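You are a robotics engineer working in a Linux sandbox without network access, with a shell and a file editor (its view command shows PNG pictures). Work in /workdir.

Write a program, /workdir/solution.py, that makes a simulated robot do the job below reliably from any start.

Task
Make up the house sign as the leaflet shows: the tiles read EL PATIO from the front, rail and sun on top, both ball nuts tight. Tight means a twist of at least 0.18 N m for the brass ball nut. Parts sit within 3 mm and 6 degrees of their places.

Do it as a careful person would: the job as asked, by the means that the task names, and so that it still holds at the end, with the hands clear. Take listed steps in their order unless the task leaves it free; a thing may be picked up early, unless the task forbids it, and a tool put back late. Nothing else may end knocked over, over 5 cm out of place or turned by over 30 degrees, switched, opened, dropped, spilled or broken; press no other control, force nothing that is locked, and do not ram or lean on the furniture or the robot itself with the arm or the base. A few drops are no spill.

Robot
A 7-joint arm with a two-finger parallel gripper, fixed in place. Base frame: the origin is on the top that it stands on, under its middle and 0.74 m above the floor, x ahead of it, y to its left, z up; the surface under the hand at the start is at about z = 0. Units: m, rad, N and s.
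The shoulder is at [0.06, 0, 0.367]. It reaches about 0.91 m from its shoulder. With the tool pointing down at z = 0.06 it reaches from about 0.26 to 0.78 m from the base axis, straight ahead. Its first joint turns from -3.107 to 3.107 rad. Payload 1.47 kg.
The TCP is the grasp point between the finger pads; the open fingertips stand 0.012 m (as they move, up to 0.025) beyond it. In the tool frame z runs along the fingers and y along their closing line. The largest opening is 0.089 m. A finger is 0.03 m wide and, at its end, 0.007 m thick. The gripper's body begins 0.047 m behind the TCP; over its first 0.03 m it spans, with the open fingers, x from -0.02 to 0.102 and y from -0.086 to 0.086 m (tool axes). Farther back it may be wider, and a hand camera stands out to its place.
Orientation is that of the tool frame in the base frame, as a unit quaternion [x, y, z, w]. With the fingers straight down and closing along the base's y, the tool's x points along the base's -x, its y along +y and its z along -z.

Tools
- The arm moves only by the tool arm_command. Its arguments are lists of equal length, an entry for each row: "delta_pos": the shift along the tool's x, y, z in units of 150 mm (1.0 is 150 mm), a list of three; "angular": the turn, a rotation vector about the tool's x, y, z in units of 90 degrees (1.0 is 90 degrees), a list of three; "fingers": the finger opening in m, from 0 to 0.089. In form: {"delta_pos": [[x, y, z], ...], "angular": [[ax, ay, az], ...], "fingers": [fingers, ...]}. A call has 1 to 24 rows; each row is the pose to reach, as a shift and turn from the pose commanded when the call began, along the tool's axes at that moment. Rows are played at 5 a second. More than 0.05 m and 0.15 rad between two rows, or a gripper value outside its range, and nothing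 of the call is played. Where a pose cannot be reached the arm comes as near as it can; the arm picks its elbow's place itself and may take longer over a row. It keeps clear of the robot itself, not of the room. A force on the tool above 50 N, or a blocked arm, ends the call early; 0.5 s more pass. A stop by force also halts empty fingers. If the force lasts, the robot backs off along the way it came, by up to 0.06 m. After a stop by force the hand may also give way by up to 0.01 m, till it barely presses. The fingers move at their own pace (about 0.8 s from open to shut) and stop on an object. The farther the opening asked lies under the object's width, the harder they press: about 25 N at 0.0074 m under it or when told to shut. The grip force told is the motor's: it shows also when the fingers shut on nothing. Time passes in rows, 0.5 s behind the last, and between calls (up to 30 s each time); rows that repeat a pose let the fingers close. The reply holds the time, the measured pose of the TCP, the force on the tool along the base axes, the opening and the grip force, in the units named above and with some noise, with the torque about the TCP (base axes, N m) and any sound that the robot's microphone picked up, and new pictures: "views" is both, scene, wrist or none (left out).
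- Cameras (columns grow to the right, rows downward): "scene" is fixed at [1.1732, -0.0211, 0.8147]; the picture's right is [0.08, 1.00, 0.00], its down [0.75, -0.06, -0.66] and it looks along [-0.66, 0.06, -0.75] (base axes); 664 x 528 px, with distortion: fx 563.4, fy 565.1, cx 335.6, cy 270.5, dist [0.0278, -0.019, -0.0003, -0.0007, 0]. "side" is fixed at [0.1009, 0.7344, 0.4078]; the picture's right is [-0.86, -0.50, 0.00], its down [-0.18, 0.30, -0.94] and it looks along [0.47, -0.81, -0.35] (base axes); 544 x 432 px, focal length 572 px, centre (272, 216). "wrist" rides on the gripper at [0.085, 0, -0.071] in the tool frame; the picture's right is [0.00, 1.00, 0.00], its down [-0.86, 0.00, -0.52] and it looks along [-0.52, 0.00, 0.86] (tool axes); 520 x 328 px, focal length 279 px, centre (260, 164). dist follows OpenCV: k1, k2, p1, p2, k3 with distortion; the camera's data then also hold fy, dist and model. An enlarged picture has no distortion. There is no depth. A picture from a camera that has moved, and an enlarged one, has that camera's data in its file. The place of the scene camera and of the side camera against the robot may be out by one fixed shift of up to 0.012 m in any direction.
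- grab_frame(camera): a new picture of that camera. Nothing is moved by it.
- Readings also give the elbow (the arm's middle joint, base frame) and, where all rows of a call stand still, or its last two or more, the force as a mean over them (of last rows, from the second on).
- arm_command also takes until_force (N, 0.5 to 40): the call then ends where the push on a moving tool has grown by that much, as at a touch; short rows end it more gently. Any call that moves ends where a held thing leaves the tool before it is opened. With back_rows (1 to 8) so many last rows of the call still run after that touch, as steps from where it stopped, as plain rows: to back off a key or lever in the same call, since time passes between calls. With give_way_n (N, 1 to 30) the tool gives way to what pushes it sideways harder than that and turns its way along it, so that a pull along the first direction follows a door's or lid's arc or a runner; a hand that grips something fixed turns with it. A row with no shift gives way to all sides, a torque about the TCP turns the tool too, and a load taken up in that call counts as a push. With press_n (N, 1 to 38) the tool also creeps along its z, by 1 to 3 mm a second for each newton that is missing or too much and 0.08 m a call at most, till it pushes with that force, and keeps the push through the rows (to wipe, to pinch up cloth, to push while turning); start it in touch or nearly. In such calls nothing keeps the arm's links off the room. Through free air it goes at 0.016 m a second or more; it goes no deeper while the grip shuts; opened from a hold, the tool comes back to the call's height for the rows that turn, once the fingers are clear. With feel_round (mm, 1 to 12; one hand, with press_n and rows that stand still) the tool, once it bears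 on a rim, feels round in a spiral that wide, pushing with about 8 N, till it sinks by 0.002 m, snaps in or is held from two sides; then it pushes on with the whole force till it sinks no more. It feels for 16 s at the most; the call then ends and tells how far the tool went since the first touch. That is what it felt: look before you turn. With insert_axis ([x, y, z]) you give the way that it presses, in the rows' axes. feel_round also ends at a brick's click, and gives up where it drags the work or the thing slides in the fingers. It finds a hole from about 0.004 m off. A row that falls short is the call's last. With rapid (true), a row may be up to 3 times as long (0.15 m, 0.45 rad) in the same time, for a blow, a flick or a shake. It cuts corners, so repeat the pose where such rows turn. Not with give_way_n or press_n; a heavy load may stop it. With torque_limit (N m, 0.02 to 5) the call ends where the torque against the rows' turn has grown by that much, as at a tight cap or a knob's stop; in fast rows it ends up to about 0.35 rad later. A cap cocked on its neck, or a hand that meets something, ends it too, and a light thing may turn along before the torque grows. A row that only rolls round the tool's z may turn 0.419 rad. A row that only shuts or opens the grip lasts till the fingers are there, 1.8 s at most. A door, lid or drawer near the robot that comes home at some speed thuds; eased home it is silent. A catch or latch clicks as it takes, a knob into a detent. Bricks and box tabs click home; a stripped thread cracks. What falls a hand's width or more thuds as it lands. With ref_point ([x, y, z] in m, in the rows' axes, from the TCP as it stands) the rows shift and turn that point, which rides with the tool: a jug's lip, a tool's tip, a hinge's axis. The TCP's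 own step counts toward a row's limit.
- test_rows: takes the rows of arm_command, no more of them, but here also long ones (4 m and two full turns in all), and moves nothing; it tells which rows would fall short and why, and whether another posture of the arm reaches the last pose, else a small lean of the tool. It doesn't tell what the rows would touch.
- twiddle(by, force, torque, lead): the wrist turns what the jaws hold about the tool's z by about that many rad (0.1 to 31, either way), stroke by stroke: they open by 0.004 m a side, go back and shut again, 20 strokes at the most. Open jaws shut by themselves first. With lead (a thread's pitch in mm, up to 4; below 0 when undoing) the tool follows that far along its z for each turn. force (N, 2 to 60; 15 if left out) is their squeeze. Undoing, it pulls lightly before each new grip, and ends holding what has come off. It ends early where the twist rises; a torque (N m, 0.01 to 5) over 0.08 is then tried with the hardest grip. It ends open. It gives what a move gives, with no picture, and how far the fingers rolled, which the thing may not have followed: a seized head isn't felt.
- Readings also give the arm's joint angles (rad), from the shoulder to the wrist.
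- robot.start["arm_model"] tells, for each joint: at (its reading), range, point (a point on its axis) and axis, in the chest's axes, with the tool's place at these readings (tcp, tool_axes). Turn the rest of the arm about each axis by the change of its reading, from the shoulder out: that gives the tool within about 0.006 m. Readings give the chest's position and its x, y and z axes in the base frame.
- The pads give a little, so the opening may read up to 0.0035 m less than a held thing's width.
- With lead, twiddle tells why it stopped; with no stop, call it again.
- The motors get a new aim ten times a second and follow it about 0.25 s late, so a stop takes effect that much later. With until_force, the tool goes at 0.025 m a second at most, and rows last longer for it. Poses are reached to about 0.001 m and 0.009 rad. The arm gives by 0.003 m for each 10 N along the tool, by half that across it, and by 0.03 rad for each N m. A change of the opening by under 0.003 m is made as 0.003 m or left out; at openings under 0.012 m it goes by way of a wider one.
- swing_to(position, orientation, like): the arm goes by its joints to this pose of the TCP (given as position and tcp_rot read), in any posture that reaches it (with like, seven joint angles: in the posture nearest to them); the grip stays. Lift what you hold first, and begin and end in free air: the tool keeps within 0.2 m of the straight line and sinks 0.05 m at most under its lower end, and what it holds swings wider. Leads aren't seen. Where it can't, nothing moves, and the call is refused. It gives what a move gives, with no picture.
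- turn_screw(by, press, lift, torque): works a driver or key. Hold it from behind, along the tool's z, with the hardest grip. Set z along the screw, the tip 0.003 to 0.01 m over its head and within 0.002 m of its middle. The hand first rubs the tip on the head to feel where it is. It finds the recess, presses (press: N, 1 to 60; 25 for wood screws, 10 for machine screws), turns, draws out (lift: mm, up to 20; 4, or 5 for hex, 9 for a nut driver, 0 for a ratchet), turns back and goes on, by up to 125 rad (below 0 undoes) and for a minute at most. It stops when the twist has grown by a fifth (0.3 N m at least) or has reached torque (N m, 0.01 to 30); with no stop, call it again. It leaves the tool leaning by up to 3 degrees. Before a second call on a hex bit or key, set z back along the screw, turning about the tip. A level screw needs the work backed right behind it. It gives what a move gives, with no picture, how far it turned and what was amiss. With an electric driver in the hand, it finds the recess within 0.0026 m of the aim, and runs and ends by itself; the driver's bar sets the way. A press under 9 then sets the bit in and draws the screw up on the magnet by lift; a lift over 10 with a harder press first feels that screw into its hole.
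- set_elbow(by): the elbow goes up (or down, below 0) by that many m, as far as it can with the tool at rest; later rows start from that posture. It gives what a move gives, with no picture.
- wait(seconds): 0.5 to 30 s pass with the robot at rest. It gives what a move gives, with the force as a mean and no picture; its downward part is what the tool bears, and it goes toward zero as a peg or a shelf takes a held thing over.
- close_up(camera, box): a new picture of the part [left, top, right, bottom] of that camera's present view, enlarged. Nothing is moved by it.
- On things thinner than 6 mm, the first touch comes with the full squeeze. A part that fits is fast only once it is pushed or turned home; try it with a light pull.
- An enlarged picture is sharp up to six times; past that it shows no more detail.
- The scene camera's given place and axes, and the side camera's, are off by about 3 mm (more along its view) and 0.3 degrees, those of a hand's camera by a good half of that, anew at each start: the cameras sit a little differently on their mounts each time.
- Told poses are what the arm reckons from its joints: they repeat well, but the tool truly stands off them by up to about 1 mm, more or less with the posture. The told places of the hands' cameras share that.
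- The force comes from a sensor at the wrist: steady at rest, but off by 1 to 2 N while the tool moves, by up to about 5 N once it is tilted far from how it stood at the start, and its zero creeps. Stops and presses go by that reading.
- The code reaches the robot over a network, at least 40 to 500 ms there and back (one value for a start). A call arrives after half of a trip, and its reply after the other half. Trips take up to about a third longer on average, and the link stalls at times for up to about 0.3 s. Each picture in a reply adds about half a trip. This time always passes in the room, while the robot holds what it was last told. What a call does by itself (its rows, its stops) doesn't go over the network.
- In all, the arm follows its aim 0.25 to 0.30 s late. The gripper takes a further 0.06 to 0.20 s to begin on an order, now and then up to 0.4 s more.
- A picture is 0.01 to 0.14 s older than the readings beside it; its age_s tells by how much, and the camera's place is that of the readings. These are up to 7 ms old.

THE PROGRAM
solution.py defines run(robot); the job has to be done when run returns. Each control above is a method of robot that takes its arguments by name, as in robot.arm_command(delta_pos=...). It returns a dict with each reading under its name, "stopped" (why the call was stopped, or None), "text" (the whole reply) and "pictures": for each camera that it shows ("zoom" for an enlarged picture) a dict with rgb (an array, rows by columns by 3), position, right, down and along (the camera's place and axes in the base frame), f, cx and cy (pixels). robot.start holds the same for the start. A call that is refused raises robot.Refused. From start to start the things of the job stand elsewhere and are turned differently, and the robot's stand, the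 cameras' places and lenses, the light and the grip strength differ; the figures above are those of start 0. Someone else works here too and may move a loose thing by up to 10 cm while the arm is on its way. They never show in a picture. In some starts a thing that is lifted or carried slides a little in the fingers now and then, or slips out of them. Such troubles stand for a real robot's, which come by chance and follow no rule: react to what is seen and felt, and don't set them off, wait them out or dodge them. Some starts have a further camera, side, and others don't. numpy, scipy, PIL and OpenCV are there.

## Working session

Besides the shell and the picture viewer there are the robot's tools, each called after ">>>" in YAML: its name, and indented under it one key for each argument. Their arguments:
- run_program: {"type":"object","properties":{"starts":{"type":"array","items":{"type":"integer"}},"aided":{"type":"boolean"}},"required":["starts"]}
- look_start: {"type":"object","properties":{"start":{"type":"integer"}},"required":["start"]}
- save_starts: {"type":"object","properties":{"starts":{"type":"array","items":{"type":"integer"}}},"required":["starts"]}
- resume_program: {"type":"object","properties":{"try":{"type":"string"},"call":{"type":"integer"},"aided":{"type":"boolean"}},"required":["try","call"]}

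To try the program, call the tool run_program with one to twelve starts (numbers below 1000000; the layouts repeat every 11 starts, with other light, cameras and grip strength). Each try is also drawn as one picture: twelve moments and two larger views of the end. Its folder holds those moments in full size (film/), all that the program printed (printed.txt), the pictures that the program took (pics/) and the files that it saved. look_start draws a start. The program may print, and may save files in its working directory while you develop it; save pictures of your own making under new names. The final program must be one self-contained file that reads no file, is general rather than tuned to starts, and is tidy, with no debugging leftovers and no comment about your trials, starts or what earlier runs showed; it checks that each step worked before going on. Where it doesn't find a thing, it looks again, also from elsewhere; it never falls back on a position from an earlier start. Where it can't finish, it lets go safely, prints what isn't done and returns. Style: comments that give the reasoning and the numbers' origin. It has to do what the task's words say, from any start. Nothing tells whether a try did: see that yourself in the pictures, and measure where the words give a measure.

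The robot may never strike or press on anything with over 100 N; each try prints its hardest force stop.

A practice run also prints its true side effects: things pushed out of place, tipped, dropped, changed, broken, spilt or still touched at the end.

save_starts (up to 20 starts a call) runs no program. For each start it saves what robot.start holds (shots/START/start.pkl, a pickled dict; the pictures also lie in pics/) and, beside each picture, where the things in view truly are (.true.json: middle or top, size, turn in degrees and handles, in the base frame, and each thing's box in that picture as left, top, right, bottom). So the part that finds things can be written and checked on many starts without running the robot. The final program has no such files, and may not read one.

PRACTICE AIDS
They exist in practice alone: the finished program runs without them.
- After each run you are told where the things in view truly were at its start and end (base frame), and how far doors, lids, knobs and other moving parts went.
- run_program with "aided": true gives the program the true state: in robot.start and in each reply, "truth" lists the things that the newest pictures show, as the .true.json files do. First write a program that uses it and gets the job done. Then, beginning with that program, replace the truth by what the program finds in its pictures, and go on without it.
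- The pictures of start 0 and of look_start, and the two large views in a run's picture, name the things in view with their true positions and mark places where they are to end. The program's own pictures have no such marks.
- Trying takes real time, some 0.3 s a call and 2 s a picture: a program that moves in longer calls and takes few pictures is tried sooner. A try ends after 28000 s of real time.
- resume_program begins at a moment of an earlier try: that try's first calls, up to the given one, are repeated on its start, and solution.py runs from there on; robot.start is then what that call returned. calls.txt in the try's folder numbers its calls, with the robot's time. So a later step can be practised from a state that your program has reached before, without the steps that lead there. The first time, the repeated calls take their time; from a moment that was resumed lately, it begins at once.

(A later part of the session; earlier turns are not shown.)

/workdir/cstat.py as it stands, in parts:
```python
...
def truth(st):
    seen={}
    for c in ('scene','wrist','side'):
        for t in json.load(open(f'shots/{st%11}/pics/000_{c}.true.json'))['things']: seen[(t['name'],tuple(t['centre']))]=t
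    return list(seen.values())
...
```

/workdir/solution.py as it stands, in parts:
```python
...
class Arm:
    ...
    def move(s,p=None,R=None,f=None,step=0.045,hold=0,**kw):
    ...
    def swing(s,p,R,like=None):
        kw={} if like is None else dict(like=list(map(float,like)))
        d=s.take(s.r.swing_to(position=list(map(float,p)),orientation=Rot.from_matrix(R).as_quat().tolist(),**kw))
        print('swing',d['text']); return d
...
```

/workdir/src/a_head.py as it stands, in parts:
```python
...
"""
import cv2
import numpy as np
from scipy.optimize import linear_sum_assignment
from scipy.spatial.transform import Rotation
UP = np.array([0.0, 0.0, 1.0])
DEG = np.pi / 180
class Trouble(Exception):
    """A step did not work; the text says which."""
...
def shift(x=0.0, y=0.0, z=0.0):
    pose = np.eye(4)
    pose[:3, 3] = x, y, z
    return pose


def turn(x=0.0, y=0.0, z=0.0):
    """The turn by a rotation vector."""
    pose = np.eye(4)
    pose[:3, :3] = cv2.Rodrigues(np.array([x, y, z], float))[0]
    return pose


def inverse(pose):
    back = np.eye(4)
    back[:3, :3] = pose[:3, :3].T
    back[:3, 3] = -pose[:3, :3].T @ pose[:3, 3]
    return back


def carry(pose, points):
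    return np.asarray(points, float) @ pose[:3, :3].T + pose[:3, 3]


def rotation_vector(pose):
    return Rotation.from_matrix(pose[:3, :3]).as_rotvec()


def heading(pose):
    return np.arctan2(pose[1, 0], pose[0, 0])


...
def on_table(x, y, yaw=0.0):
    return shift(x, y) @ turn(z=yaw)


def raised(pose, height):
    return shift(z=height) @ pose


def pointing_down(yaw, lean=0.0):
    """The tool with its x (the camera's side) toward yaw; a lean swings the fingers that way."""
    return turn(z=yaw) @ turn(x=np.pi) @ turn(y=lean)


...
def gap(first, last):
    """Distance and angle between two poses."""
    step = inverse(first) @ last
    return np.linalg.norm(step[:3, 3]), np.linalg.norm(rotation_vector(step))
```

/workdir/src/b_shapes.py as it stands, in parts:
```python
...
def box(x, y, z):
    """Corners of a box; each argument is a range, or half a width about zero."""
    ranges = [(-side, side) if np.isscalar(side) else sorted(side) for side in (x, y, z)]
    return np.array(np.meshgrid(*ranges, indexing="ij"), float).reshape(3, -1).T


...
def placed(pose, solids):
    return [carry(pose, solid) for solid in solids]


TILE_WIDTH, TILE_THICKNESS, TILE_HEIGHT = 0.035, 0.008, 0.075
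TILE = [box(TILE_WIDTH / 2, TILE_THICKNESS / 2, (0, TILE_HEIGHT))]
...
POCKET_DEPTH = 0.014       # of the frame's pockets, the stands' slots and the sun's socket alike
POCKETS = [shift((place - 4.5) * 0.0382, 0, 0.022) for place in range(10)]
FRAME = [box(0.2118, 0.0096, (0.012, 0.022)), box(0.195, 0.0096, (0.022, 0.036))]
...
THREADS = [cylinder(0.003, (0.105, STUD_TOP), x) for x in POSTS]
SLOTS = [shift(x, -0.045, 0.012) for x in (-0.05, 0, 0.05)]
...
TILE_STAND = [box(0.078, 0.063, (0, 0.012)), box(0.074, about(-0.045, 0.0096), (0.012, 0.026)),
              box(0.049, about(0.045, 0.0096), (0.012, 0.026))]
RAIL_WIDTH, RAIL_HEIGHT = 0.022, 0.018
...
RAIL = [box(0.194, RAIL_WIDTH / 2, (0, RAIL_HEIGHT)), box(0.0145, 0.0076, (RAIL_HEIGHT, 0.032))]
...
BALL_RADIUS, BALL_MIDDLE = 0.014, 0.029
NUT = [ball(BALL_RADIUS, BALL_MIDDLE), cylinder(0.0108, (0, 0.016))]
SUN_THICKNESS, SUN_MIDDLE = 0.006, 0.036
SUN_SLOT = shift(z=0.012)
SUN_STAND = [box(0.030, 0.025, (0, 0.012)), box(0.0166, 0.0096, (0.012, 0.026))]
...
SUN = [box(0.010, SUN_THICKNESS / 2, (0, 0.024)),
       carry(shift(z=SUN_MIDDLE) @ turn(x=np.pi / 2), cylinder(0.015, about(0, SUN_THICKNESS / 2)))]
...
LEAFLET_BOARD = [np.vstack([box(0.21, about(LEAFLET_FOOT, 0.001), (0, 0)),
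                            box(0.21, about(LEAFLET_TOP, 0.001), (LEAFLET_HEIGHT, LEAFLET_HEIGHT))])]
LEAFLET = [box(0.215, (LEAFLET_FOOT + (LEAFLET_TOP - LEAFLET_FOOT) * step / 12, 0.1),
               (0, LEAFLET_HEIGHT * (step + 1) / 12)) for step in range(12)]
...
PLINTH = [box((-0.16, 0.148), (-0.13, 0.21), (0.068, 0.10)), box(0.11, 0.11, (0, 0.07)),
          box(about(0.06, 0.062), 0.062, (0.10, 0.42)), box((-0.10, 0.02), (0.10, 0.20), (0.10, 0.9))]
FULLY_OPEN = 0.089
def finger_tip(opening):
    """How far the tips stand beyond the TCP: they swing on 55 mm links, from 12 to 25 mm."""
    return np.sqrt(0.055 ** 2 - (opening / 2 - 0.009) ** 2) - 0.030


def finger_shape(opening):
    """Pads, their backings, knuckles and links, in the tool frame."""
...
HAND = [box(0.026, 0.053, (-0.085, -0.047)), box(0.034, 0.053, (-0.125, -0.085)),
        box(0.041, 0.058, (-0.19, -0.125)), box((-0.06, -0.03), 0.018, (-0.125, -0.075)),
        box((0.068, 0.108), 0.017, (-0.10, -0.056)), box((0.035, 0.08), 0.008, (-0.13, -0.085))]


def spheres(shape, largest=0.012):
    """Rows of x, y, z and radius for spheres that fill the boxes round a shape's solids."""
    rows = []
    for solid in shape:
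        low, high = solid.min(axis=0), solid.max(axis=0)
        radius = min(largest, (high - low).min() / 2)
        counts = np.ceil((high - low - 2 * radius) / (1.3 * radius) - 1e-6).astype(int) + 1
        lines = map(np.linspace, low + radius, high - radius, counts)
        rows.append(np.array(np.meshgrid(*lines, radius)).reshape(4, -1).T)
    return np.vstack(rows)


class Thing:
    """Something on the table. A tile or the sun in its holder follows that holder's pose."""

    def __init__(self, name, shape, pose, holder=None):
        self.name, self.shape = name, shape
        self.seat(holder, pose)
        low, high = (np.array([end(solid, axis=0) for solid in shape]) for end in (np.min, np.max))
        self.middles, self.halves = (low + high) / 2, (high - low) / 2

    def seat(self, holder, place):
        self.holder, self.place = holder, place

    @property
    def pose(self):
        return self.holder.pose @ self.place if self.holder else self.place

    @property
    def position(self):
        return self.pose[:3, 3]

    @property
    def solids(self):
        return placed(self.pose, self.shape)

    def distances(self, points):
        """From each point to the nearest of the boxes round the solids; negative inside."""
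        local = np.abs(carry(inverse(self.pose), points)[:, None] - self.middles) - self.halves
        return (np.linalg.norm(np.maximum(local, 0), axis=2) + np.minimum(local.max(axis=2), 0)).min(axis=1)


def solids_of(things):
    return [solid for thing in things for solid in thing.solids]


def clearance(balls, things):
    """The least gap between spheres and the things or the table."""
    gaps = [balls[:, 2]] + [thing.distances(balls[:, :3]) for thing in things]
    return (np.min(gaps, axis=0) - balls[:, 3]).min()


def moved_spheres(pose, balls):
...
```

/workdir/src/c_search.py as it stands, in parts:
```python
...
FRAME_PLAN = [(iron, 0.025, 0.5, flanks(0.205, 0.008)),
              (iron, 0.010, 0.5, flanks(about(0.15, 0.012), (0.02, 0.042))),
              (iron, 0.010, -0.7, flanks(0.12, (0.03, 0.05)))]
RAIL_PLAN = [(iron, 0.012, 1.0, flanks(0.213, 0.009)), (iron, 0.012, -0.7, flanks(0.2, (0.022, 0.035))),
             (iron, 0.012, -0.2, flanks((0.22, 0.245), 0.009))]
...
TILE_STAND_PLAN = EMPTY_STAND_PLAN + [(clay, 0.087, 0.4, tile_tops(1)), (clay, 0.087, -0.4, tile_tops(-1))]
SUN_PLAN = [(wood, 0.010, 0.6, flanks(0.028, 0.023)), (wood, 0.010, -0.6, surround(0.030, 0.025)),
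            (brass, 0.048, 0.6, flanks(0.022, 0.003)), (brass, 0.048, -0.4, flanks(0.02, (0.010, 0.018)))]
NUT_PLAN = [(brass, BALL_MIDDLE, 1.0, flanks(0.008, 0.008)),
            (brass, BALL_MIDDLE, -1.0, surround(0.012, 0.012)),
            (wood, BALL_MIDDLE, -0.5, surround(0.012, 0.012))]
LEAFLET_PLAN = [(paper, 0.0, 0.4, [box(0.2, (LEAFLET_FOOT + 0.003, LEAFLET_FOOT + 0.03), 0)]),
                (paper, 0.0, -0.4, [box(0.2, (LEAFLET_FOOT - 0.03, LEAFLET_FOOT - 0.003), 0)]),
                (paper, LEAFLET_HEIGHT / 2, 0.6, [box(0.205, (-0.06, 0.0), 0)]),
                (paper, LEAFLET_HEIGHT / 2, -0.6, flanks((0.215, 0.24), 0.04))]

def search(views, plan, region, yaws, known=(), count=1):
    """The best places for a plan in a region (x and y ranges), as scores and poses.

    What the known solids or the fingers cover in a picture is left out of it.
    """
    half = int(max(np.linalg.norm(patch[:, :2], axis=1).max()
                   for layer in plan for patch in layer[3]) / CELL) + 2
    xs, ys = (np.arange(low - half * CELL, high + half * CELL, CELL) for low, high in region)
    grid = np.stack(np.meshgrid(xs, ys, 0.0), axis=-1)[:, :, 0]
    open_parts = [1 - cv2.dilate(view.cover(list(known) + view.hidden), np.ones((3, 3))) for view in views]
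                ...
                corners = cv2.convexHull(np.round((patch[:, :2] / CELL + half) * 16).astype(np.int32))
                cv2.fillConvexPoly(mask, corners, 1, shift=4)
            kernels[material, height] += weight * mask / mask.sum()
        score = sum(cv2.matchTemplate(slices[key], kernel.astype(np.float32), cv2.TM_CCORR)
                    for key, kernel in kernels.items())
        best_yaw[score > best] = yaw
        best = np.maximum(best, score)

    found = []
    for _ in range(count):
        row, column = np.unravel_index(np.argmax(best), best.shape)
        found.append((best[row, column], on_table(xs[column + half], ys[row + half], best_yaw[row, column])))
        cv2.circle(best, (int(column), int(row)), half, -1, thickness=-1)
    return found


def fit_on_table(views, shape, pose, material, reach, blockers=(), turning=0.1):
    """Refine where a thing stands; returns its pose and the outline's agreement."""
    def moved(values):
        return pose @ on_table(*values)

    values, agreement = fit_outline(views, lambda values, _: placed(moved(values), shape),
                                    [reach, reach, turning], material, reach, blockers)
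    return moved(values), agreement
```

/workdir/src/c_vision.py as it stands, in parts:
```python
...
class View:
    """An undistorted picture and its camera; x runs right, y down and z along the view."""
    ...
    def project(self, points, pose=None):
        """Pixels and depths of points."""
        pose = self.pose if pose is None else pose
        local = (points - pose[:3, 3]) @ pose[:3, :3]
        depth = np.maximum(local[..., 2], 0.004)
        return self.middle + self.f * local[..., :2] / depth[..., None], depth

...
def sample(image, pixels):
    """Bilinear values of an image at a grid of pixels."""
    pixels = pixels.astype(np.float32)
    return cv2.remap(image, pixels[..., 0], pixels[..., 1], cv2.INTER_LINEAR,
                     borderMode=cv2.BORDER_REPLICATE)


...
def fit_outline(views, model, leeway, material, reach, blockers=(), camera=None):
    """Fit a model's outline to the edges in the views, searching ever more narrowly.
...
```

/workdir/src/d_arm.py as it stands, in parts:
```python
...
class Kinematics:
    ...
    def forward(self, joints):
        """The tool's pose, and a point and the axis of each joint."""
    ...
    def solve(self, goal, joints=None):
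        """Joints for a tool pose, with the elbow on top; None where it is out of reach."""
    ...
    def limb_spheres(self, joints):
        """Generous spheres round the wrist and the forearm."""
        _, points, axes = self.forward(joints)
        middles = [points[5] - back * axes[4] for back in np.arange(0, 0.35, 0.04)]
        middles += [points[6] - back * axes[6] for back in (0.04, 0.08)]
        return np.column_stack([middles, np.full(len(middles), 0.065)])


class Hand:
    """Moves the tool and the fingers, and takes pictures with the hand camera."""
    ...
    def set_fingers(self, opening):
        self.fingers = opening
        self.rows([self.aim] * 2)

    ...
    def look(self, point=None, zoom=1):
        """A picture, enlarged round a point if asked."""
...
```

View /workdir/pics/m1.png

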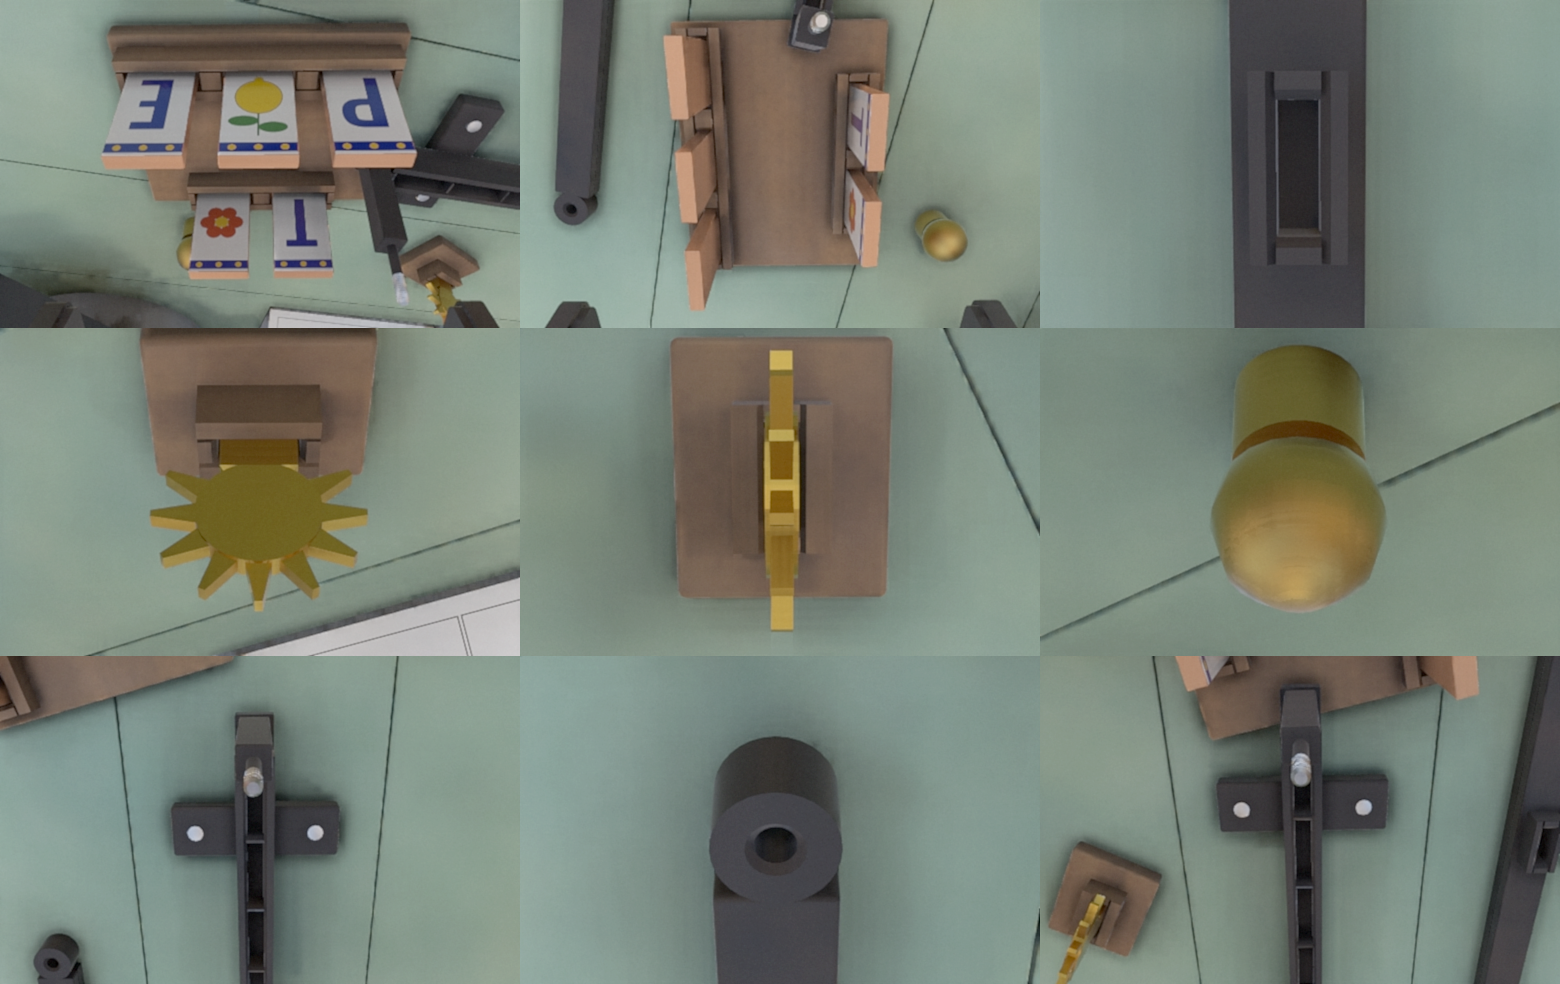

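```bash
cd /workdir && cat m_frame.py; python3 - <<'EOF'
from cstat import *
for st in range(11):
    print(st,[(t['name'][:9],t['centre'][:2],t['yaw']) for t in truth(st) if 'tile' not in t['name'][-4:]])
EOF
```

```text
from dev import *
V=src('a_head','b_shapes0','c_vision'); globals().update(V)
P='runs/006_start0/pics/'; Q='runs/004_start0/pics/'
files=[P+f'{k}_zoom.png' for k in ('050','052','055','059','062','064')]+[Q+f'{k}_zoom.png' for k in ('008','012','018','019','023')]
views=[View(load(f)) for f in files]
names='bx by bz wx wz px pw pz pr pinz fx fw fy fz'.split()
g0=np.array([0.213,0.0097,0.016,0.195,0.031,0.204,0.007,0.086,0.0028,0.103,0.149,0.013,0.045,0.008])
x0=np.array([0.5169,-0.021,np.radians(135)])
def shape(g):
    bx,by,bz,wx,wz,px,pw,pz,pr,pinz,fx,fw,fy,fz=g
    S=[box(bx,by,(fz,bz)),box(wx,by,(bz,wz))]
    for s in (-1,1):
        S+=[box((s*px-pw,s*px+pw),pw,(bz,pz)),cylinder(pr,(pz,pinz),s*px),box((s*fx-fw,s*fx+fw),fy,(0,fz))]
    return S
c0=np.zeros(6)
for reach,k in ((0.005,0.1),(0.004,1),(0.002,1),(0.0015,1)):
    def model(x,v): return placed(on_table(*(x0+x[:3])),shape(g0+x[9:]))
    def cam(x,v): return v.told@shift(*(c0+x[3:9])[:3])@turn(*(c0+x[3:9])[3:])
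    x,ag=fit_outline(views,model,[.005,.005,.02]+[.002*k]*3+[.004*k]*3+[.003*k]*len(g0),sombre,reach,camera=cam)
    x0=x0+x[:3];c0=c0+x[3:9];g0=g0+x[9:]
    print(ag,x0,c0*1000,dict(zip(names,(g0*1000).round(2).tolist())))
overlay(V,[views[i] for i in (0,1,2,4,5,7,8,9,10)],lambda v:model(x*0,v),'pics/m1.png',1.1)
0 [('top rail', [0.509, 0.16], 134.0), ('sun crest', [0.368, -0.041], 107.0), ('brass bal', [0.575, -0.337], 173.0), ('brass bal', [0.221, 0.114], 166.0), ('tile stan', [0.321, 0.173], 147.0)]
1 [('top rail', [0.611, 0.118], 139.0), ('sun crest', [0.372, -0.031], 121.0), ('brass bal', [0.595, -0.258], 147.0), ('brass bal', [0.184, 0.087], 130.0), ('house sig', [0.352, -0.287], 126.0), ('crest sta', [0.372, -0.031], 121.0)]
2 [('top rail', [0.63, 0.066], 140.0), ('sun crest', [0.416, -0.038], 152.0), ('brass bal', [0.564, -0.379], 172.0), ('brass bal', [0.381, 0.081], 138.0), ('house sig', [0.285, -0.247], 137.0)]
3 [('top rail', [0.562, 0.136], 130.0), ('sun crest', [0.374, -0.002], 108.0), ('brass bal', [0.618, -0.279], 40.0), ('brass bal', [0.195, 0.009], 109.0), ('crest sta', [0.374, -0.002], 108.0), ('tile stan', [0.256, 0.229], 142.0)]
4 [('top rail', [0.556, 0.047], 133.0), ('sun crest', [0.37, -0.063], 128.0), ('brass bal', [0.549, -0.314], 47.0), ('brass bal', [0.148, 0.058], 141.0), ('tile stan', [0.262, 0.168], 126.0), ('crest sta', [0.37, -0.063], 128.0)]
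5 [('top rail', [0.555, 0.056], -49.0), ('sun crest', [0.397, -0.088], 143.0), ('brass bal', [0.628, -0.358], 133.0), ('brass bal', [0.253, -0.082], 132.0), ('house sig', [0.395, -0.343], 129.0), ('crest sta', [0.397, -0.088], 143.0)]
6 [('top rail', [0.564, -0.026], -32.0), ('sun crest', [0.229, -0.069], 163.0), ('brass bal', [0.596, -0.422], 57.0), ('brass bal', [0.204, 0.082], 130.0), ('house sig', [0.368, -0.391], 135.0), ('crest sta', [0.229, -0.069], 163.0)]
7 [('top rail', [0.582, 0.031], -57.0), ('sun crest', [0.295, -0.086], 116.0), ('brass bal', [0.557, -0.316], 111.0), ('brass bal', [0.229, 0.003], 155.0), ('house sig', [0.254, -0.306], 124.0), ('crest sta', [0.295, -0.086], 116.0)]
8 [('top rail', [0.572, -0.082], 134.0), ('sun crest', [0.231, -0.102], 153.0), ('brass bal', [0.485, -0.516], 136.0), ('brass bal', [0.191, 0.052], 155.0), ('crest sta', [0.231, -0.102], 153.0), ('house sig', [0.264, -0.377], 133.0)]
9 [('top rail', [0.574, 0.062], 141.0), ('sun crest', [0.343, -0.047], 129.0), ('brass bal', [0.567, -0.285], 68.0), ('brass bal', [0.241, 0.069], 122.0), ('tile stan', [0.29, 0.17], 128.0)]
10 [('top rail', [0.68, -0.043], -46.0), ('sun crest', [0.254, -0.085], 135.0), ('brass bal', [0.538, -0.341], 118.0), ('brass bal', [0.333, -0.024], 153.0), ('crest sta', [0.254, -0.085], 135.0), ('tile stan', [0.275, 0.175], 158.0)]
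```

```bash
cd /workdir && python3 - <<'EOF'
p='/workdir/src/a_head.py'; s=open(p).read()
s=s.replace('''import cv2
import numpy as np
''','''from collections import namedtuple
from itertools import product

import cv2
import numpy as np
''')
open(p,'w').write(s)
p='/workdir/src/b_shapes.py'; s=open(p).read()
s=s.replace('''    """Rows of x, y, z and radius for spheres that fill the boxes round a shape's solids."""
    rows = []
    for solid in shape:
        low, high = solid.min(axis=0), solid.max(axis=0)
''','''    """Rows of x, y, z and radius: spheres that fill the boxes round the solids, and their corners."""
    rows = []
    for solid in shape:
        low, high = solid.min(axis=0), solid.max(axis=0)
        rows.append(np.column_stack([box(*zip(low, high)), np.zeros(8)]))
''')
old=s[s.index("class Thing:"):]
new='''class Thing:
    """Something on the table. One that sits in a holder, or in the hand, follows that holder."""

    def __init__(self, name, shape, place, holder=None):
        self.name, self.shape, self.spheres = name, shape, spheres(shape)
        self.seat(holder, place)
        low, high = (np.array([end(solid, axis=0) for solid in shape]) for end in (np.min, np.max))
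        self.middles, self.halves = (low + high) / 2, (high - low) / 2
        self.bounds = low.min(axis=0), high.max(axis=0)

    def seat(self, holder, place):
        self.holder, self.place = holder, place

    @property
    def pose(self):
        return self.holder.pose @ self.place if self.holder else self.place

    @property
    def position(self):
        return self.pose[:3, 3]

    @property
    def solids(self):
        return placed(self.pose, self.shape)

    def clearance(self, balls):
        """The least gap between spheres and the boxes round the solids, up to AMPLE."""
        local, reach = carry(inverse(self.pose), balls[:, :3]), balls[:, 3:] + AMPLE
        near = np.all((local > self.bounds[0] - reach) & (local < self.bounds[1] + reach), axis=1)
        beyond = np.abs(local[near, None] - self.middles) - self.halves
        gaps = np.linalg.norm(np.maximum(beyond, 0), axis=2) + np.minimum(beyond.max(axis=2), 0)
        return np.min(gaps - balls[near, 3:], initial=AMPLE)


def solids_of(things):
    return [solid for thing in things for solid in thing.solids]


def clearance(balls, things):
    """The least gap between spheres and the things or the table."""
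    return min([np.min(balls[:, 2] - balls[:, 3])] + [thing.clearance(balls) for thing in things])


def moved_spheres(pose, balls):
    return np.column_stack([carry(pose, balls[:, :3]), balls[:, 3]])
'''
s=s.replace(old,new)
s=s.replace('''

def spheres(shape''','''
AMPLE = 0.03       # wider gaps than this are not told apart


def spheres(shape''',1).replace("(-0.13, -0.085))]\n\n\nAMPLE","(-0.13, -0.085))]\n\nAMPLE")
open(p,'w').write(s)
EOF
cat > src/e_reading.py <<'EOF'
# --------------------------------------------------------------------------------------
# Reading the tiles
# --------------------------------------------------------------------------------------

# Each motif is a list of brush strokes: colour, width and path, in mm from the middle of
# the tile's foot as seen from the front.
BLUE, YELLOW, RED, GREEN = (0.2, 0.22, 0.55), (0.95, 0.8, 0.15), (0.85, 0.25, 0.15), (0.25, 0.5, 0.25)
MOTIFS = {
    "E": [(BLUE, 5, [(7, 56), (-4, 56), (-4, 21), (7, 21)]), (BLUE, 5, [(-4, 39), (5, 39)])],
    "L": [(BLUE, 5, [(-4, 56), (-4, 21), (7, 21)])],
    "P": [(BLUE, 5, [(-6, 21), (-6, 56), (3, 56), (8, 51), (8, 42), (3, 37), (-6, 37)])],
    "A": [(BLUE, 5, [(-8, 21), (0, 56), (8, 21)]), (BLUE, 5, [(-5, 30), (5, 30)])],
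    "T": [(BLUE, 5, [(-7, 56), (7, 56)]), (BLUE, 5, [(0, 56), (0, 21)])],
    "I": [(BLUE, 5, [(0, 21), (0, 56)])],
    "O": [(BLUE, 5, [(-3, 21), (3, 21), (7, 26), (7, 51), (3, 56), (-3, 56), (-7, 51), (-7, 26), (-3, 21)])],
    "lemon": [(YELLOW, 22, [(0, 28), (0, 34)]), (GREEN, 7, [(-9, 51), (9, 51)])],
    "flower": [(RED, 26, [(0, 38), (0, 38)]), (YELLOW, 8, [(0, 38), (0, 38)])],
}


def painted(strokes):
    """A motif on white, a pixel to the millimetre, from x = -13 to 13 and z = 17 to 62."""
    image = np.ones((46, 27, 3), np.float32)
    for colour, width, path in strokes:
        cv2.polylines(image, [np.array(path, np.int32) + [13, -17]], False, colour, width)
    return cv2.GaussianBlur(image, (0, 0), 1.0)


def face_of(view, tile):
    """The tile's face as if seen squarely, with a margin for error all round the motif."""
    grid = np.stack(np.meshgrid(np.arange(-16, 17), -4.0, np.arange(12, 68), indexing="ij"), axis=-1)
    face = sample(view.rgb.astype(np.float32), view.project(carry(tile.pose, grid[:, 0].swapaxes(0, 1) / 1000))[0])
    return face / np.percentile(face, 85, axis=(0, 1)).astype(np.float32)


def likeness(face, motif):
    return cv2.matchTemplate(face, painted(MOTIFS[motif]), cv2.TM_CCOEFF_NORMED).max()
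EOF
cat > src/f_bench.py <<'EOF'
# --------------------------------------------------------------------------------------
# The bench: what stands where, and how the hand gets about among it
# --------------------------------------------------------------------------------------

# How each kind of thing is looked for: its shape, the solids whose outline is fitted and
# their material, its plan, the turn after which it looks the same, and how many there are.
Kind = namedtuple("Kind", "shape outline material plan period count")
KINDS = {
    "leaflet": Kind(LEAFLET, LEAFLET_BOARD, paper, LEAFLET_PLAN, 360, 1),
    "frame": Kind(FRAME + THREADS, FRAME, sombre, FRAME_PLAN, 180, 1),
    "rail": Kind(RAIL, RAIL, sombre, RAIL_PLAN, 180, 1),
    "tile stand": Kind(TILE_STAND, TILE_STAND, sombre, TILE_STAND_PLAN, 360, 2),
    "sun stand": Kind(SUN_STAND, SUN_STAND, sombre, SUN_PLAN, 180, 1),
    "nut": Kind(NUT, NUT, brass, NUT_PLAN, 1, 2),
}
LEAST_SCORE = 0.6          # true finds score over 0.7, look-alikes under 0.5
WORKPLACE = (0.08, 0.98), (-0.70, 0.55)

# Survey stops: distance and azimuth from the first joint, and lean. The second round looks
# from between the stops of the first. Their height clears the leaflet by 0.1 m.
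SURVEY_ROUNDS = [[(0.36, 45, 22), (0.38, 8, 22), (0.40, -30, 22), (0.64, -38, 31), (0.66, -8, 31),
                  (0.52, 20, 22)],
                 [(0.48, 62, 10), (0.30, 25, 10), (0.30, -12, 10), (0.50, -55, 10), (0.62, -22, 10),
                  (0.62, 4, 10)]]
SURVEY_HEIGHT = 0.39

ORIENTATIONS = [pointing_down(yaw * DEG, lean * DEG) @ turn(x=roll * DEG) for yaw in range(0, 360, 15)
                for lean in range(-30, 46, 15) for roll in range(-30, 31, 15)]
HAND_SPHERES = spheres(HAND) + [0, 0, 0, 0.003]      # its measures are rougher than the fingers'


def facing(yaw):
    """A liking for orientations: upright above all, and with the camera's side toward yaw."""
    return lambda orientation: np.cos(heading(orientation) - yaw) - 12 * orientation[2, 2]


def turned_toward(pose, yaw):
    """Of a pose and its half turn, the one that heads more nearly that way."""
    return pose if np.cos(heading(pose) - yaw) > 0 else pose @ turn(z=np.pi)


class Bench:
    def __init__(self, hand):
        self.hand, self.arm = hand, hand.arm
        self.things = [Thing("plinth", PLINTH, np.eye(4))]

    def named(self, name):
        return [thing for thing in self.things if thing.name == name]

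    def held_by(self, holder):
        return [thing for thing in self.things if thing.holder is holder]

    def besides(self, *things):
        return [thing for thing in self.things if thing not in things]

    # Getting about

    def room(self, tool, joints, opening, *ignored):
        """The clearance of the hand, the arm and whatever the hand holds."""
        load = self.held_by(self.hand)
        balls = [HAND_SPHERES, finger_spheres(round(opening, 3))]
        balls += [moved_spheres(thing.place, thing.spheres) for thing in load]
        balls = np.vstack([moved_spheres(tool, np.vstack(balls)), self.arm.limb_spheres(joints)])
        return clearance(balls, self.besides(*load, *ignored))

    def room_at(self, joints):
        return self.room(self.arm.forward(joints)[0], joints, self.hand.opening)

    def is_clear(self, first, last, needed):
        """Whether the way between two postures, straight in the joints, has that much room."""
        count = int(np.abs(last - first).max() / 0.05) + 2
        return all(self.room_at(joints) > needed for joints in np.linspace(first, last, count))

    def travel(self, goal):
        """Rise as far as need be, swing over and come down on the goal.

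        Swinging by the joints also keeps the elbow on top, where the clearances assume it.
        """
        hand, final = self.hand, self.arm.solve(goal)
        if final is None:
            raise Trouble("a pose is out of reach")
        start = hand.aim
        needed = min(0.02, 0.8 * self.room_at(hand.joints), 0.8 * self.room_at(final))
        ends = []
        for pose, joints in ((start, hand.joints), (goal, final)):
            ends.append([(0.0, joints)])
            for rise in np.arange(0.04, 0.3, 0.04):
                higher = self.arm.solve(raised(pose, rise), joints)
                if higher is None or not self.is_clear(joints, higher, needed):
                    break
                ends[-1].append((rise, higher))
                joints = higher
        for (up, first), (down, last) in sorted(product(*ends), key=lambda pair: pair[0][0] + pair[1][0]):
            if self.is_clear(first, last, needed):
                log("travel", up, down, needed, goal[:3, 3], final)  # dev
                if up:
                    hand.move(raised(start, up))
                stopped = hand.swing(raised(goal, down), last) or hand.move(goal)
                if stopped:
                    raise Trouble(f"the arm was stopped on its way ({stopped})")
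                return
        raise Trouble("there is no clear way for the arm")

    def look_at(self, point, distance, liking, zoom=1):
        """A picture of a point, from the best-liked orientation that is within reach and clear."""
        for orientation in sorted(ORIENTATIONS, key=liking, reverse=True):
            pose = shift(*point - carry(orientation @ self.hand.mount, distance * UP)) @ orientation
            joints = self.arm.solve(pose)
            if joints is not None and self.room_at(joints) > 0.025:
                self.travel(pose)
                return self.hand.look(point, zoom)
        raise Trouble("there is no place to look from")

    # Finding things

    def survey(self):
        """Look over the table and find everything; where something is missing, look again."""
        hand, views = self.hand, []
        hand.move(raised(hand.aim, SURVEY_HEIGHT - hand.aim[2, 3]))
        for stops in SURVEY_ROUNDS:
            for radius, azimuth, lean in stops:
                pose = on_table(*self.arm.points[0, :2], azimuth * DEG) @ shift(radius, 0, SURVEY_HEIGHT)
                pose = pose @ pointing_down(0, lean * DEG)
                if hand.swing(pose, self.arm.solve(pose)):
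                    raise Trouble("the arm was stopped while it looked round")
                views.append(hand.look())
            missing = self.find_all(views)
            if not missing:
                return
        raise Trouble(f"found no {missing}")

    def find_all(self, views):
        """Find the things from the largest down; returns the name of one that is missing."""
        del self.things[1:]
        known = PLINTH[:1]
        for name, kind in KINDS.items():
            yaws = np.arange(0, kind.period, 3) * DEG
            for _ in range(kind.count):
                score, pose = search(views, kind.plan, WORKPLACE, yaws, known)
                log("found", name, score, pose[:2, 3], heading(pose) / DEG)  # dev
                if score < LEAST_SCORE:
                    return name
                thing = Thing(name, kind.shape, pose)
                self.things.append(thing)
                if name == "tile stand":
                    self.things += [Thing("tile", TILE, slot, thing) for slot in SLOTS]
                if name == "sun stand":
                    self.things.append(Thing("sun", SUN, SUN_SLOT, thing))
                self.refine(thing, views, 0.012)
                known = known + placed(thing.pose, kind.outline) + solids_of(self.held_by(thing))
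        # The front of the sign is the side that the leaflet and the tiles face.
        front = np.angle(sum(np.exp(1j * heading(thing.pose))
                             for thing in self.named("leaflet") + self.named("tile stand")))
        for thing in self.named("frame") + self.named("rail") + self.named("sun stand"):
            thing.place = turned_toward(thing.place, front)
        return None

    def blockers(self, *things):
        """The solids that may hide, or lie behind, the outline of these things."""
        others = self.besides(self.things[0], *things)
        return PLINTH[:1] + [solid for thing in others for solid in placed(
            thing.pose, LEAFLET_BOARD if thing.name == "leaflet" else thing.shape)]

    def refine(self, thing, views, reach):
        """Fit a thing that stands on the table to the views; returns the outline's agreement."""
        kind = KINDS[thing.name]
        thing.place, agreement = fit_on_table(views, kind.outline, thing.pose, kind.material, reach,
                                              self.blockers(thing))
        log("refine", thing.name, agreement, thing.position, heading(thing.pose) / DEG)  # dev
        return agreement

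    def calibrate(self):
        """Find the frame closely, and with it how the camera sits on its mount.

        Seen with the hand turned three ways, the camera's error moves the frame three ways,
        so the two can be told apart.
        """
        frame, = self.named("frame")
        views = []
        for end, turns in ((0.17, (-100, 0, 100)), (-0.17, (100, 0, -100))):
            point = carry(frame.pose, [end, 0, 0.03])
            views += [self.look_at(point, 0.27, facing(self.arm.azimuth(point) + angle * DEG), 2)
                      for angle in turns]

        def correction(values):
            return shift(*values[3:6]) @ turn(*values[6:])

        values, agreement = fit_outline(
            views, lambda values, _: placed(frame.pose @ on_table(*values[:3]), FRAME),
            [0.005, 0.005, 0.02] + [0.002] * 3 + [0.004] * 3, sombre, 0.006, self.blockers(frame),
            lambda values, view: view.told @ correction(values))
        log("calibrate", agreement, values * 1000)  # dev
        if agreement < 0.5:
            raise Trouble("the frame could not be measured")
        frame.place = frame.pose @ on_table(*values[:3])
        self.hand.correction = correction(values)

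    def read_tiles(self, wanted):
        """Name the tiles by their motifs, sharing out the wanted ones as they fit best."""
        tiles = self.named("tile")
        scores = np.zeros((len(tiles), len(wanted)))
        for distance in (0.27, 0.22, 0.32):
            for stand in self.named("tile stand"):
                def frontal(orientation):
                    along = (orientation @ self.hand.mount)[:3, 2]
                    return min(along @ stand.pose[:3, 1], 0.55) - 0.3 * orientation[2, 2]

                view = self.look_at(stand.position + 0.05 * UP, distance, frontal, distance / 0.15)
                self.refine(stand, [view], 0.008)
                for tile in self.held_by(stand):
                    face = face_of(view, tile)
                    keep("face", face)  # dev
                    scores[tiles.index(tile)] = [likeness(face, motif) for motif in wanted]
            rows, columns = linear_sum_assignment(scores, maximize=True)
            log("read", [wanted[column] for column in columns], scores[rows, columns], "\n", scores.round(2))  # dev
            if scores[rows, columns].min() > 0.5:
                for row, column in zip(rows, columns):
                    tiles[row].name = wanted[column] + " tile"
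                return
        raise Trouble("the tiles could not be read")
EOF
python3 - <<'EOF'
p='/workdir/src/c_search.py'; s=open(p).read()
s=s.replace('''def search(views, plan, region, yaws, known=(), count=1):
    """The best places for a plan in a region (x and y ranges), as scores and poses.''','''def search(views, plan, region, yaws, known):
    """The best place for a plan in a region (x and y ranges), as a score and a pose.''')
old=s[s.index("    found = []\n    for _ in range(count)"):s.index("def fit_on_table")]
s=s.replace(old,'''    row, column = np.unravel_index(np.argmax(best), best.shape)
    return best[row, column], on_table(xs[column + half], ys[row + half], best_yaw[row, column])


''')
open(p,'w').write(s)
p='/workdir/src/b_shapes.py'; s=open(p).read()
s=s.replace('''class Thing:''','''@lru_cache(maxsize=None)
def finger_spheres(opening):
    return spheres(finger_shape(opening))


class Thing:''')
open(p,'w').write(s)
p='/workdir/src/a_head.py'; s=open(p).read()
s=s.replace("from itertools import product","from functools import lru_cache\nfrom itertools import product")
open(p,'w').write(s)
EOF
cat > src/g_job.py <<'EOF'
# --------------------------------------------------------------------------------------
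# Grips
# --------------------------------------------------------------------------------------

# The tool's pose on the part, the part's width there, and the opening for coming and going.
Grip = namedtuple("Grip", "pose width opening")
PAD_SPOT = 0.012       # from the fingertips to the spot of the pads that is put on the part
HOVER = 0.11           # lifts a tile's foot from its slot over the other tiles


def pinch(height, yaw, lean, width, play, aside=0.0):
    """The grip that puts a spot of the pads on the part's upright axis, at that height."""
    pose = shift(z=height) @ pointing_down(yaw * DEG, lean * DEG) @ shift(-aside, 0, PAD_SPOT - finger_tip(width))
    return Grip(pose, width, width + 2 * play)


def leans(largest, step=5):
    return sorted(range(-largest, largest + 1, step), key=abs)


# Grips are listed best first. A tile is taken by its faces, which leaves room for its
# neighbours; by its edges only where the hand has to lean across the row to reach it.
TILE_GRIPS = [pinch(TILE_HEIGHT - PAD_SPOT, yaw, lean, TILE_THICKNESS, 0.009)
              for lean in leans(35) for yaw in (180, 0)]
TILE_GRIPS += [pinch(TILE_HEIGHT - depth, yaw, lean, TILE_WIDTH, 0.003, aside) for lean in leans(40)
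               for aside, depth in ((0, PAD_SPOT), (0.009, 0.006), (-0.009, 0.006)) for yaw in (90, -90)]
RAIL_GRIPS = [pinch(0.016, yaw, 0, RAIL_WIDTH, 0.010) for yaw in (180, 0)]
SUN_GRIPS = [pinch(SUN_MIDDLE + 0.002, yaw, lean, SUN_THICKNESS, 0.009)
             for lean in leans(40, 10) for yaw in (180, 0)]
NUT_GRIPS = [pinch(BALL_MIDDLE, yaw, lean, 2 * BALL_RADIUS, 0.007)
             for lean in leans(60, 10) for yaw in range(0, 360, 15)]


def grips_for(part):
    return {"rail": RAIL_GRIPS, "nut": NUT_GRIPS, "sun": SUN_GRIPS}.get(part.name, TILE_GRIPS)


def backed_off(part, tool, distance):
    """Nuts are come at along the fingers, so also under an overhang; the rest from above."""
    return tool @ shift(z=-distance) if part.name == "nut" else raised(tool, distance)


# --------------------------------------------------------------------------------------
# The job
# --------------------------------------------------------------------------------------

# The leaflet's steps 2 to 4, pocket by pocket from the reader's left.
TILE_STEPS = [["lemon", "E", "L", "flower"], ["P", "A", "T"], ["I", "O", "lemon"]]


class Job:
    def __init__(self, robot):
        self.hand = Hand(robot)
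        self.bench = Bench(self.hand)

    def suits(self, part, grip, pose, margin):
        """Whether the hand can come to the part at that pose with that grip, and leave again."""
        joints = None
        for distance in (0, 0.015, 0.04, HOVER):
            tool = backed_off(part, pose @ grip.pose, distance)
            joints = self.hand.arm.solve(tool, joints)
            if joints is None or self.bench.room(tool, joints, grip.opening, part) < margin:
                return False
        return True

    def choose_grip(self, part, *poses):
        """The best grip that suits the part at all these poses, or None."""
        for margin, grip in product((0.004, 0.0012), grips_for(part)):
            if all(self.suits(part, grip, pose, margin) for pose in poses):
                return grip
        return None

    def fetch(self, part, goal):
        hand, bench = self.hand, self.bench
        base = part.holder or part
        for _ in range(5):
            grip = self.choose_grip(part, part.pose, goal)
            if grip is None:
                raise Trouble(f"there is no way to grip the {part.name}")
            log("grip", part.name, rotation_vector(grip.pose), grip.pose[:3, 3], grip.width)  # dev
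            hand.set_fingers(FULLY_OPEN)
            bench.travel(backed_off(part, part.pose @ grip.pose, HOVER))
            before = part.pose
            bench.refine(base, [hand.look()], 0.008)
            if gap(before, part.pose)[0] > 0.005:
                continue
            tool = part.pose @ grip.pose
            hand.fingers = grip.opening
            hand.move(backed_off(part, tool, HOVER))
            hand.set_fingers(grip.opening)
            if not hand.move(tool, 0.01, until_force=6):
                keep("open", (hand.look(), part.pose))  # dev
                hand.set_fingers(0.0)
                if abs(hand.opening - grip.width) < 0.004:
                    part.seat(hand, inverse(hand.pose) @ part.pose)
                    keep("shut", (hand.look(), part.place))  # dev
                    hand.move(backed_off(part, tool, 0.02), 0.004)
                    hand.move(backed_off(part, tool, HOVER), 0.02)
                    return grip
                hand.set_fingers(grip.opening)
            hand.move(backed_off(part, tool, HOVER))
        raise Trouble(f"the {part.name} could not be gripped")

    def put(self, part, grip, holder, place):
        hand, bench = self.hand, self.bench
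        tool = holder.pose @ place @ inverse(part.place)
        bench.travel(raised(tool, HOVER))
        keep("held", (hand.look(), part.place))  # dev
        hand.move(raised(tool, POCKET_DEPTH + 0.005), 0.01, until_force=6)
        log("above", (inverse(holder.pose @ place) @ part.pose)[:3, 3] * 1000)  # dev
        hand.move(raised(tool, -0.004), 0.0015, until_force=8)
        log("home", (inverse(holder.pose @ place) @ part.pose)[:3, 3] * 1000, hand.force)  # dev
        hand.set_fingers(grip.opening)
        part.seat(holder, place)
        hand.move(raised(tool, 0.05))

    def make_sign(self):
        bench = self.bench
        wanted = sum(TILE_STEPS, [])
        bench.survey()
        bench.calibrate()
        bench.read_tiles(wanted)
        frame, = bench.named("frame")
        for motif, pocket in zip(wanted, POCKETS):
            goal = frame.pose @ pocket
            tile = min((tile for tile in bench.named(motif + " tile") if tile.holder is not frame),
                       key=lambda tile: gap(tile.pose, goal)[0])
            grip = self.fetch(tile, goal)
            self.put(tile, grip, frame, pocket)


def run(robot):
    Job(robot).make_sign()
EOF
cat > src/z_dev.py <<'EOF'
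# ---- development only ----
import pickle as _pickle, time as _time, traceback as _traceback
np.set_printoptions(precision=4, suppress=True, linewidth=200)
_log = open("log.txt", "w")
_count = [0, 0]
_t0 = _time.time()
def log(*words):
    print(*[round(float(w), 4) if isinstance(w, (float, np.floating)) else w for w in words], file=_log, flush=True)
def _plain(x):
    if isinstance(x, View):
        return dict(view=True, jpg=cv2.imencode(".png", x.rgb)[1], f=x.f, middle=x.middle, told=x.told, pose=x.pose, tool=x.tool, opening=x.opening)
    if isinstance(x, (list, tuple)):
        return [_plain(y) for y in x]
    return x
_kept = open("kept.pkl", "wb")
def keep(tag, what):
    _count[0] += 1
    log("keep", _count[0], tag)
    _pickle.dump((_count[0], tag, _plain(what), [(t.name, t.pose, getattr(t.holder, "name", "hand" if t.holder else None)) for t in _job[0].bench.things]), _kept); _kept.flush()
_job = []
_init = Job.__init__
def _job_init(self, robot):
    _job.append(self); _init(self, robot)
Job.__init__ = _job_init
_view_init = View.__init__
def _vinit(self, picture, told, correction, tool, opening):
    _view_init(self, picture, told, correction, tool, opening); self.opening = opening
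View.__init__ = _vinit
_refine = Bench.refine
def _refine2(self, thing, views, *a, **k):
    if len(views) < 3: keep("refine " + thing.name, (views, thing.pose))
    return _refine(self, thing, views, *a, **k)
Bench.refine = _refine2
class _Robot:
    def __init__(self, robot):
        self._r = robot; self.start = robot.start; self.Refused = robot.Refused
    def __getattr__(self, name):
        def call(**k):
            r = getattr(self._r, name)(**k)
            _count[1] += 1
            if "position" in r and name != "wait":
                extra = {a: b for a, b in k.items() if a not in ("delta_pos", "angular", "fingers", "position", "orientation", "like")}
                log(f"  [{_count[1]}] {name[:5]} t{r['t']} n{len(k.get('fingers', []))}", extra or "", r["position"], "F", r["force"], "M", r["ft_torque"], "o", r["opening"], "q", r["joint angles"], r["stopped"] or "")
                lines = [l for l in r["text"].split("\n") if l.split(":")[0] not in ("t", "position", "tcp_rot", "force", "ft_torque", "opening", "grip_force", "joint angles", "elbow", "chest position", "chest axes")]
                if lines: log("     TEXT", " | ".join(lines))
            return r
        return call
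_run = run
def run(robot):
    try:
        _run(_Robot(robot))
    except Exception:
        log(_traceback.format_exc()); print(_traceback.format_exc()[-600:])
    print("real", round(_time.time() - _t0), "cpu", round(_time.process_time()), "calls", _count[1])
EOF
cat > build.py <<'EOF'
import sys,re
final='final' in sys.argv
names=['a_head','b_shapes','c_vision','c_search','d_arm','e_reading','f_bench','g_job']
parts=[open(f'/workdir/src/{n}.py').read().strip('\n') for n in names]
if final:
    parts=['\n'.join(l for l in p.split('\n') if not l.rstrip().endswith('# dev')) for p in parts]
else:
    parts.append(open('/workdir/src/z_dev.py').read().strip('\n'))
    parts+=[open(a).read() for a in sys.argv[1:]]
open('/workdir/solution.py','w').write('\n\n\n'.join(parts)+'\n')
compile(open('/workdir/solution.py').read(),'solution.py','exec')
EOF
python3 build.py && wc solution.py
```

```text
 1142  6273 52838 solution.py
```

>>> run_program:
  starts: [0]

```text
start 0: the program ran to its end; ended at 463 s after 283 calls; force stops 0; side effects: none; picture: runs/008_start0/film.png
truly, at the start (base frame, m): lemon tile middle [0.787, -0.217, 0.05], turned 150.0 degrees; letter e tile middle [0.303, 0.238, 0.05], turned 147.0 degrees; letter l tile middle [0.854, -0.151, 0.05], turned 150.0 degrees; flower tile middle [0.276, 0.149, 0.05], turned 147.0 degrees; letter p tile middle [0.388, 0.184, 0.05], turned 147.0 degrees; letter a tile middle [0.811, -0.126, 0.05], turned 150.0 degrees; letter t tile middle [0.318, 0.122, 0.05], turned 147.0 degrees; letter i tile middle [0.744, -0.192, 0.05], turned 150.0 degrees; letter o tile middle [0.767, -0.101, 0.05], turned 150.0 degrees; lemon tile middle [0.345, 0.211, 0.05], turned 147.0 degrees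; top rail middle [0.509, 0.16, 0.016], turned 134.0 degrees; sun crest middle [0.368, -0.041, 0.044], turned 107.0 degrees; brass ball nut middle [0.575, -0.337, 0.022], turned 173.0 degrees; brass ball nut middle [0.221, 0.114, 0.022], turned 166.0 degrees; tile stand middle [0.321, 0.173, 0.013], turned 147.0 degrees
truly, at the end (base frame, m): lemon tile middle [0.639, -0.143, 0.06], turned 135.0 degrees; letter e tile middle [0.612, -0.116, 0.06], turned 135.0 degrees; letter l tile middle [0.585, -0.089, 0.06], turned 135.0 degrees; flower tile middle [0.557, -0.062, 0.06], turned 135.0 degrees; letter p tile middle [0.53, -0.034, 0.06], turned 135.0 degrees; letter a tile middle [0.503, -0.008, 0.06], turned 135.0 degrees; letter t tile middle [0.476, 0.019, 0.06], turned 134.0 degrees; letter i tile middle [0.449, 0.047, 0.06], turned 135.0 degrees; letter o tile middle [0.421, 0.074, 0.06], turned 135.0 degrees; lemon tile middle [0.394, 0.102, 0.06], turned 135.0 degrees; top rail middle [0.509, 0.16, 0.016], turned 134.0 degrees; sun crest middle [0.368, -0.041, 0.044], turned 107.0 degrees; brass ball nut middle [0.575, -0.337, 0.022], turned 173.0 degrees; brass ball nut middle [0.221, 0.114, 0.022], turned 166.0 degrees; tile stand middle [0.321, 0.173, 0.013], turned 147.0 degrees; crest stand middle [0.368, -0.041, 0.013], turned 107.0 degrees
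real 346 cpu 13 calls 283
```

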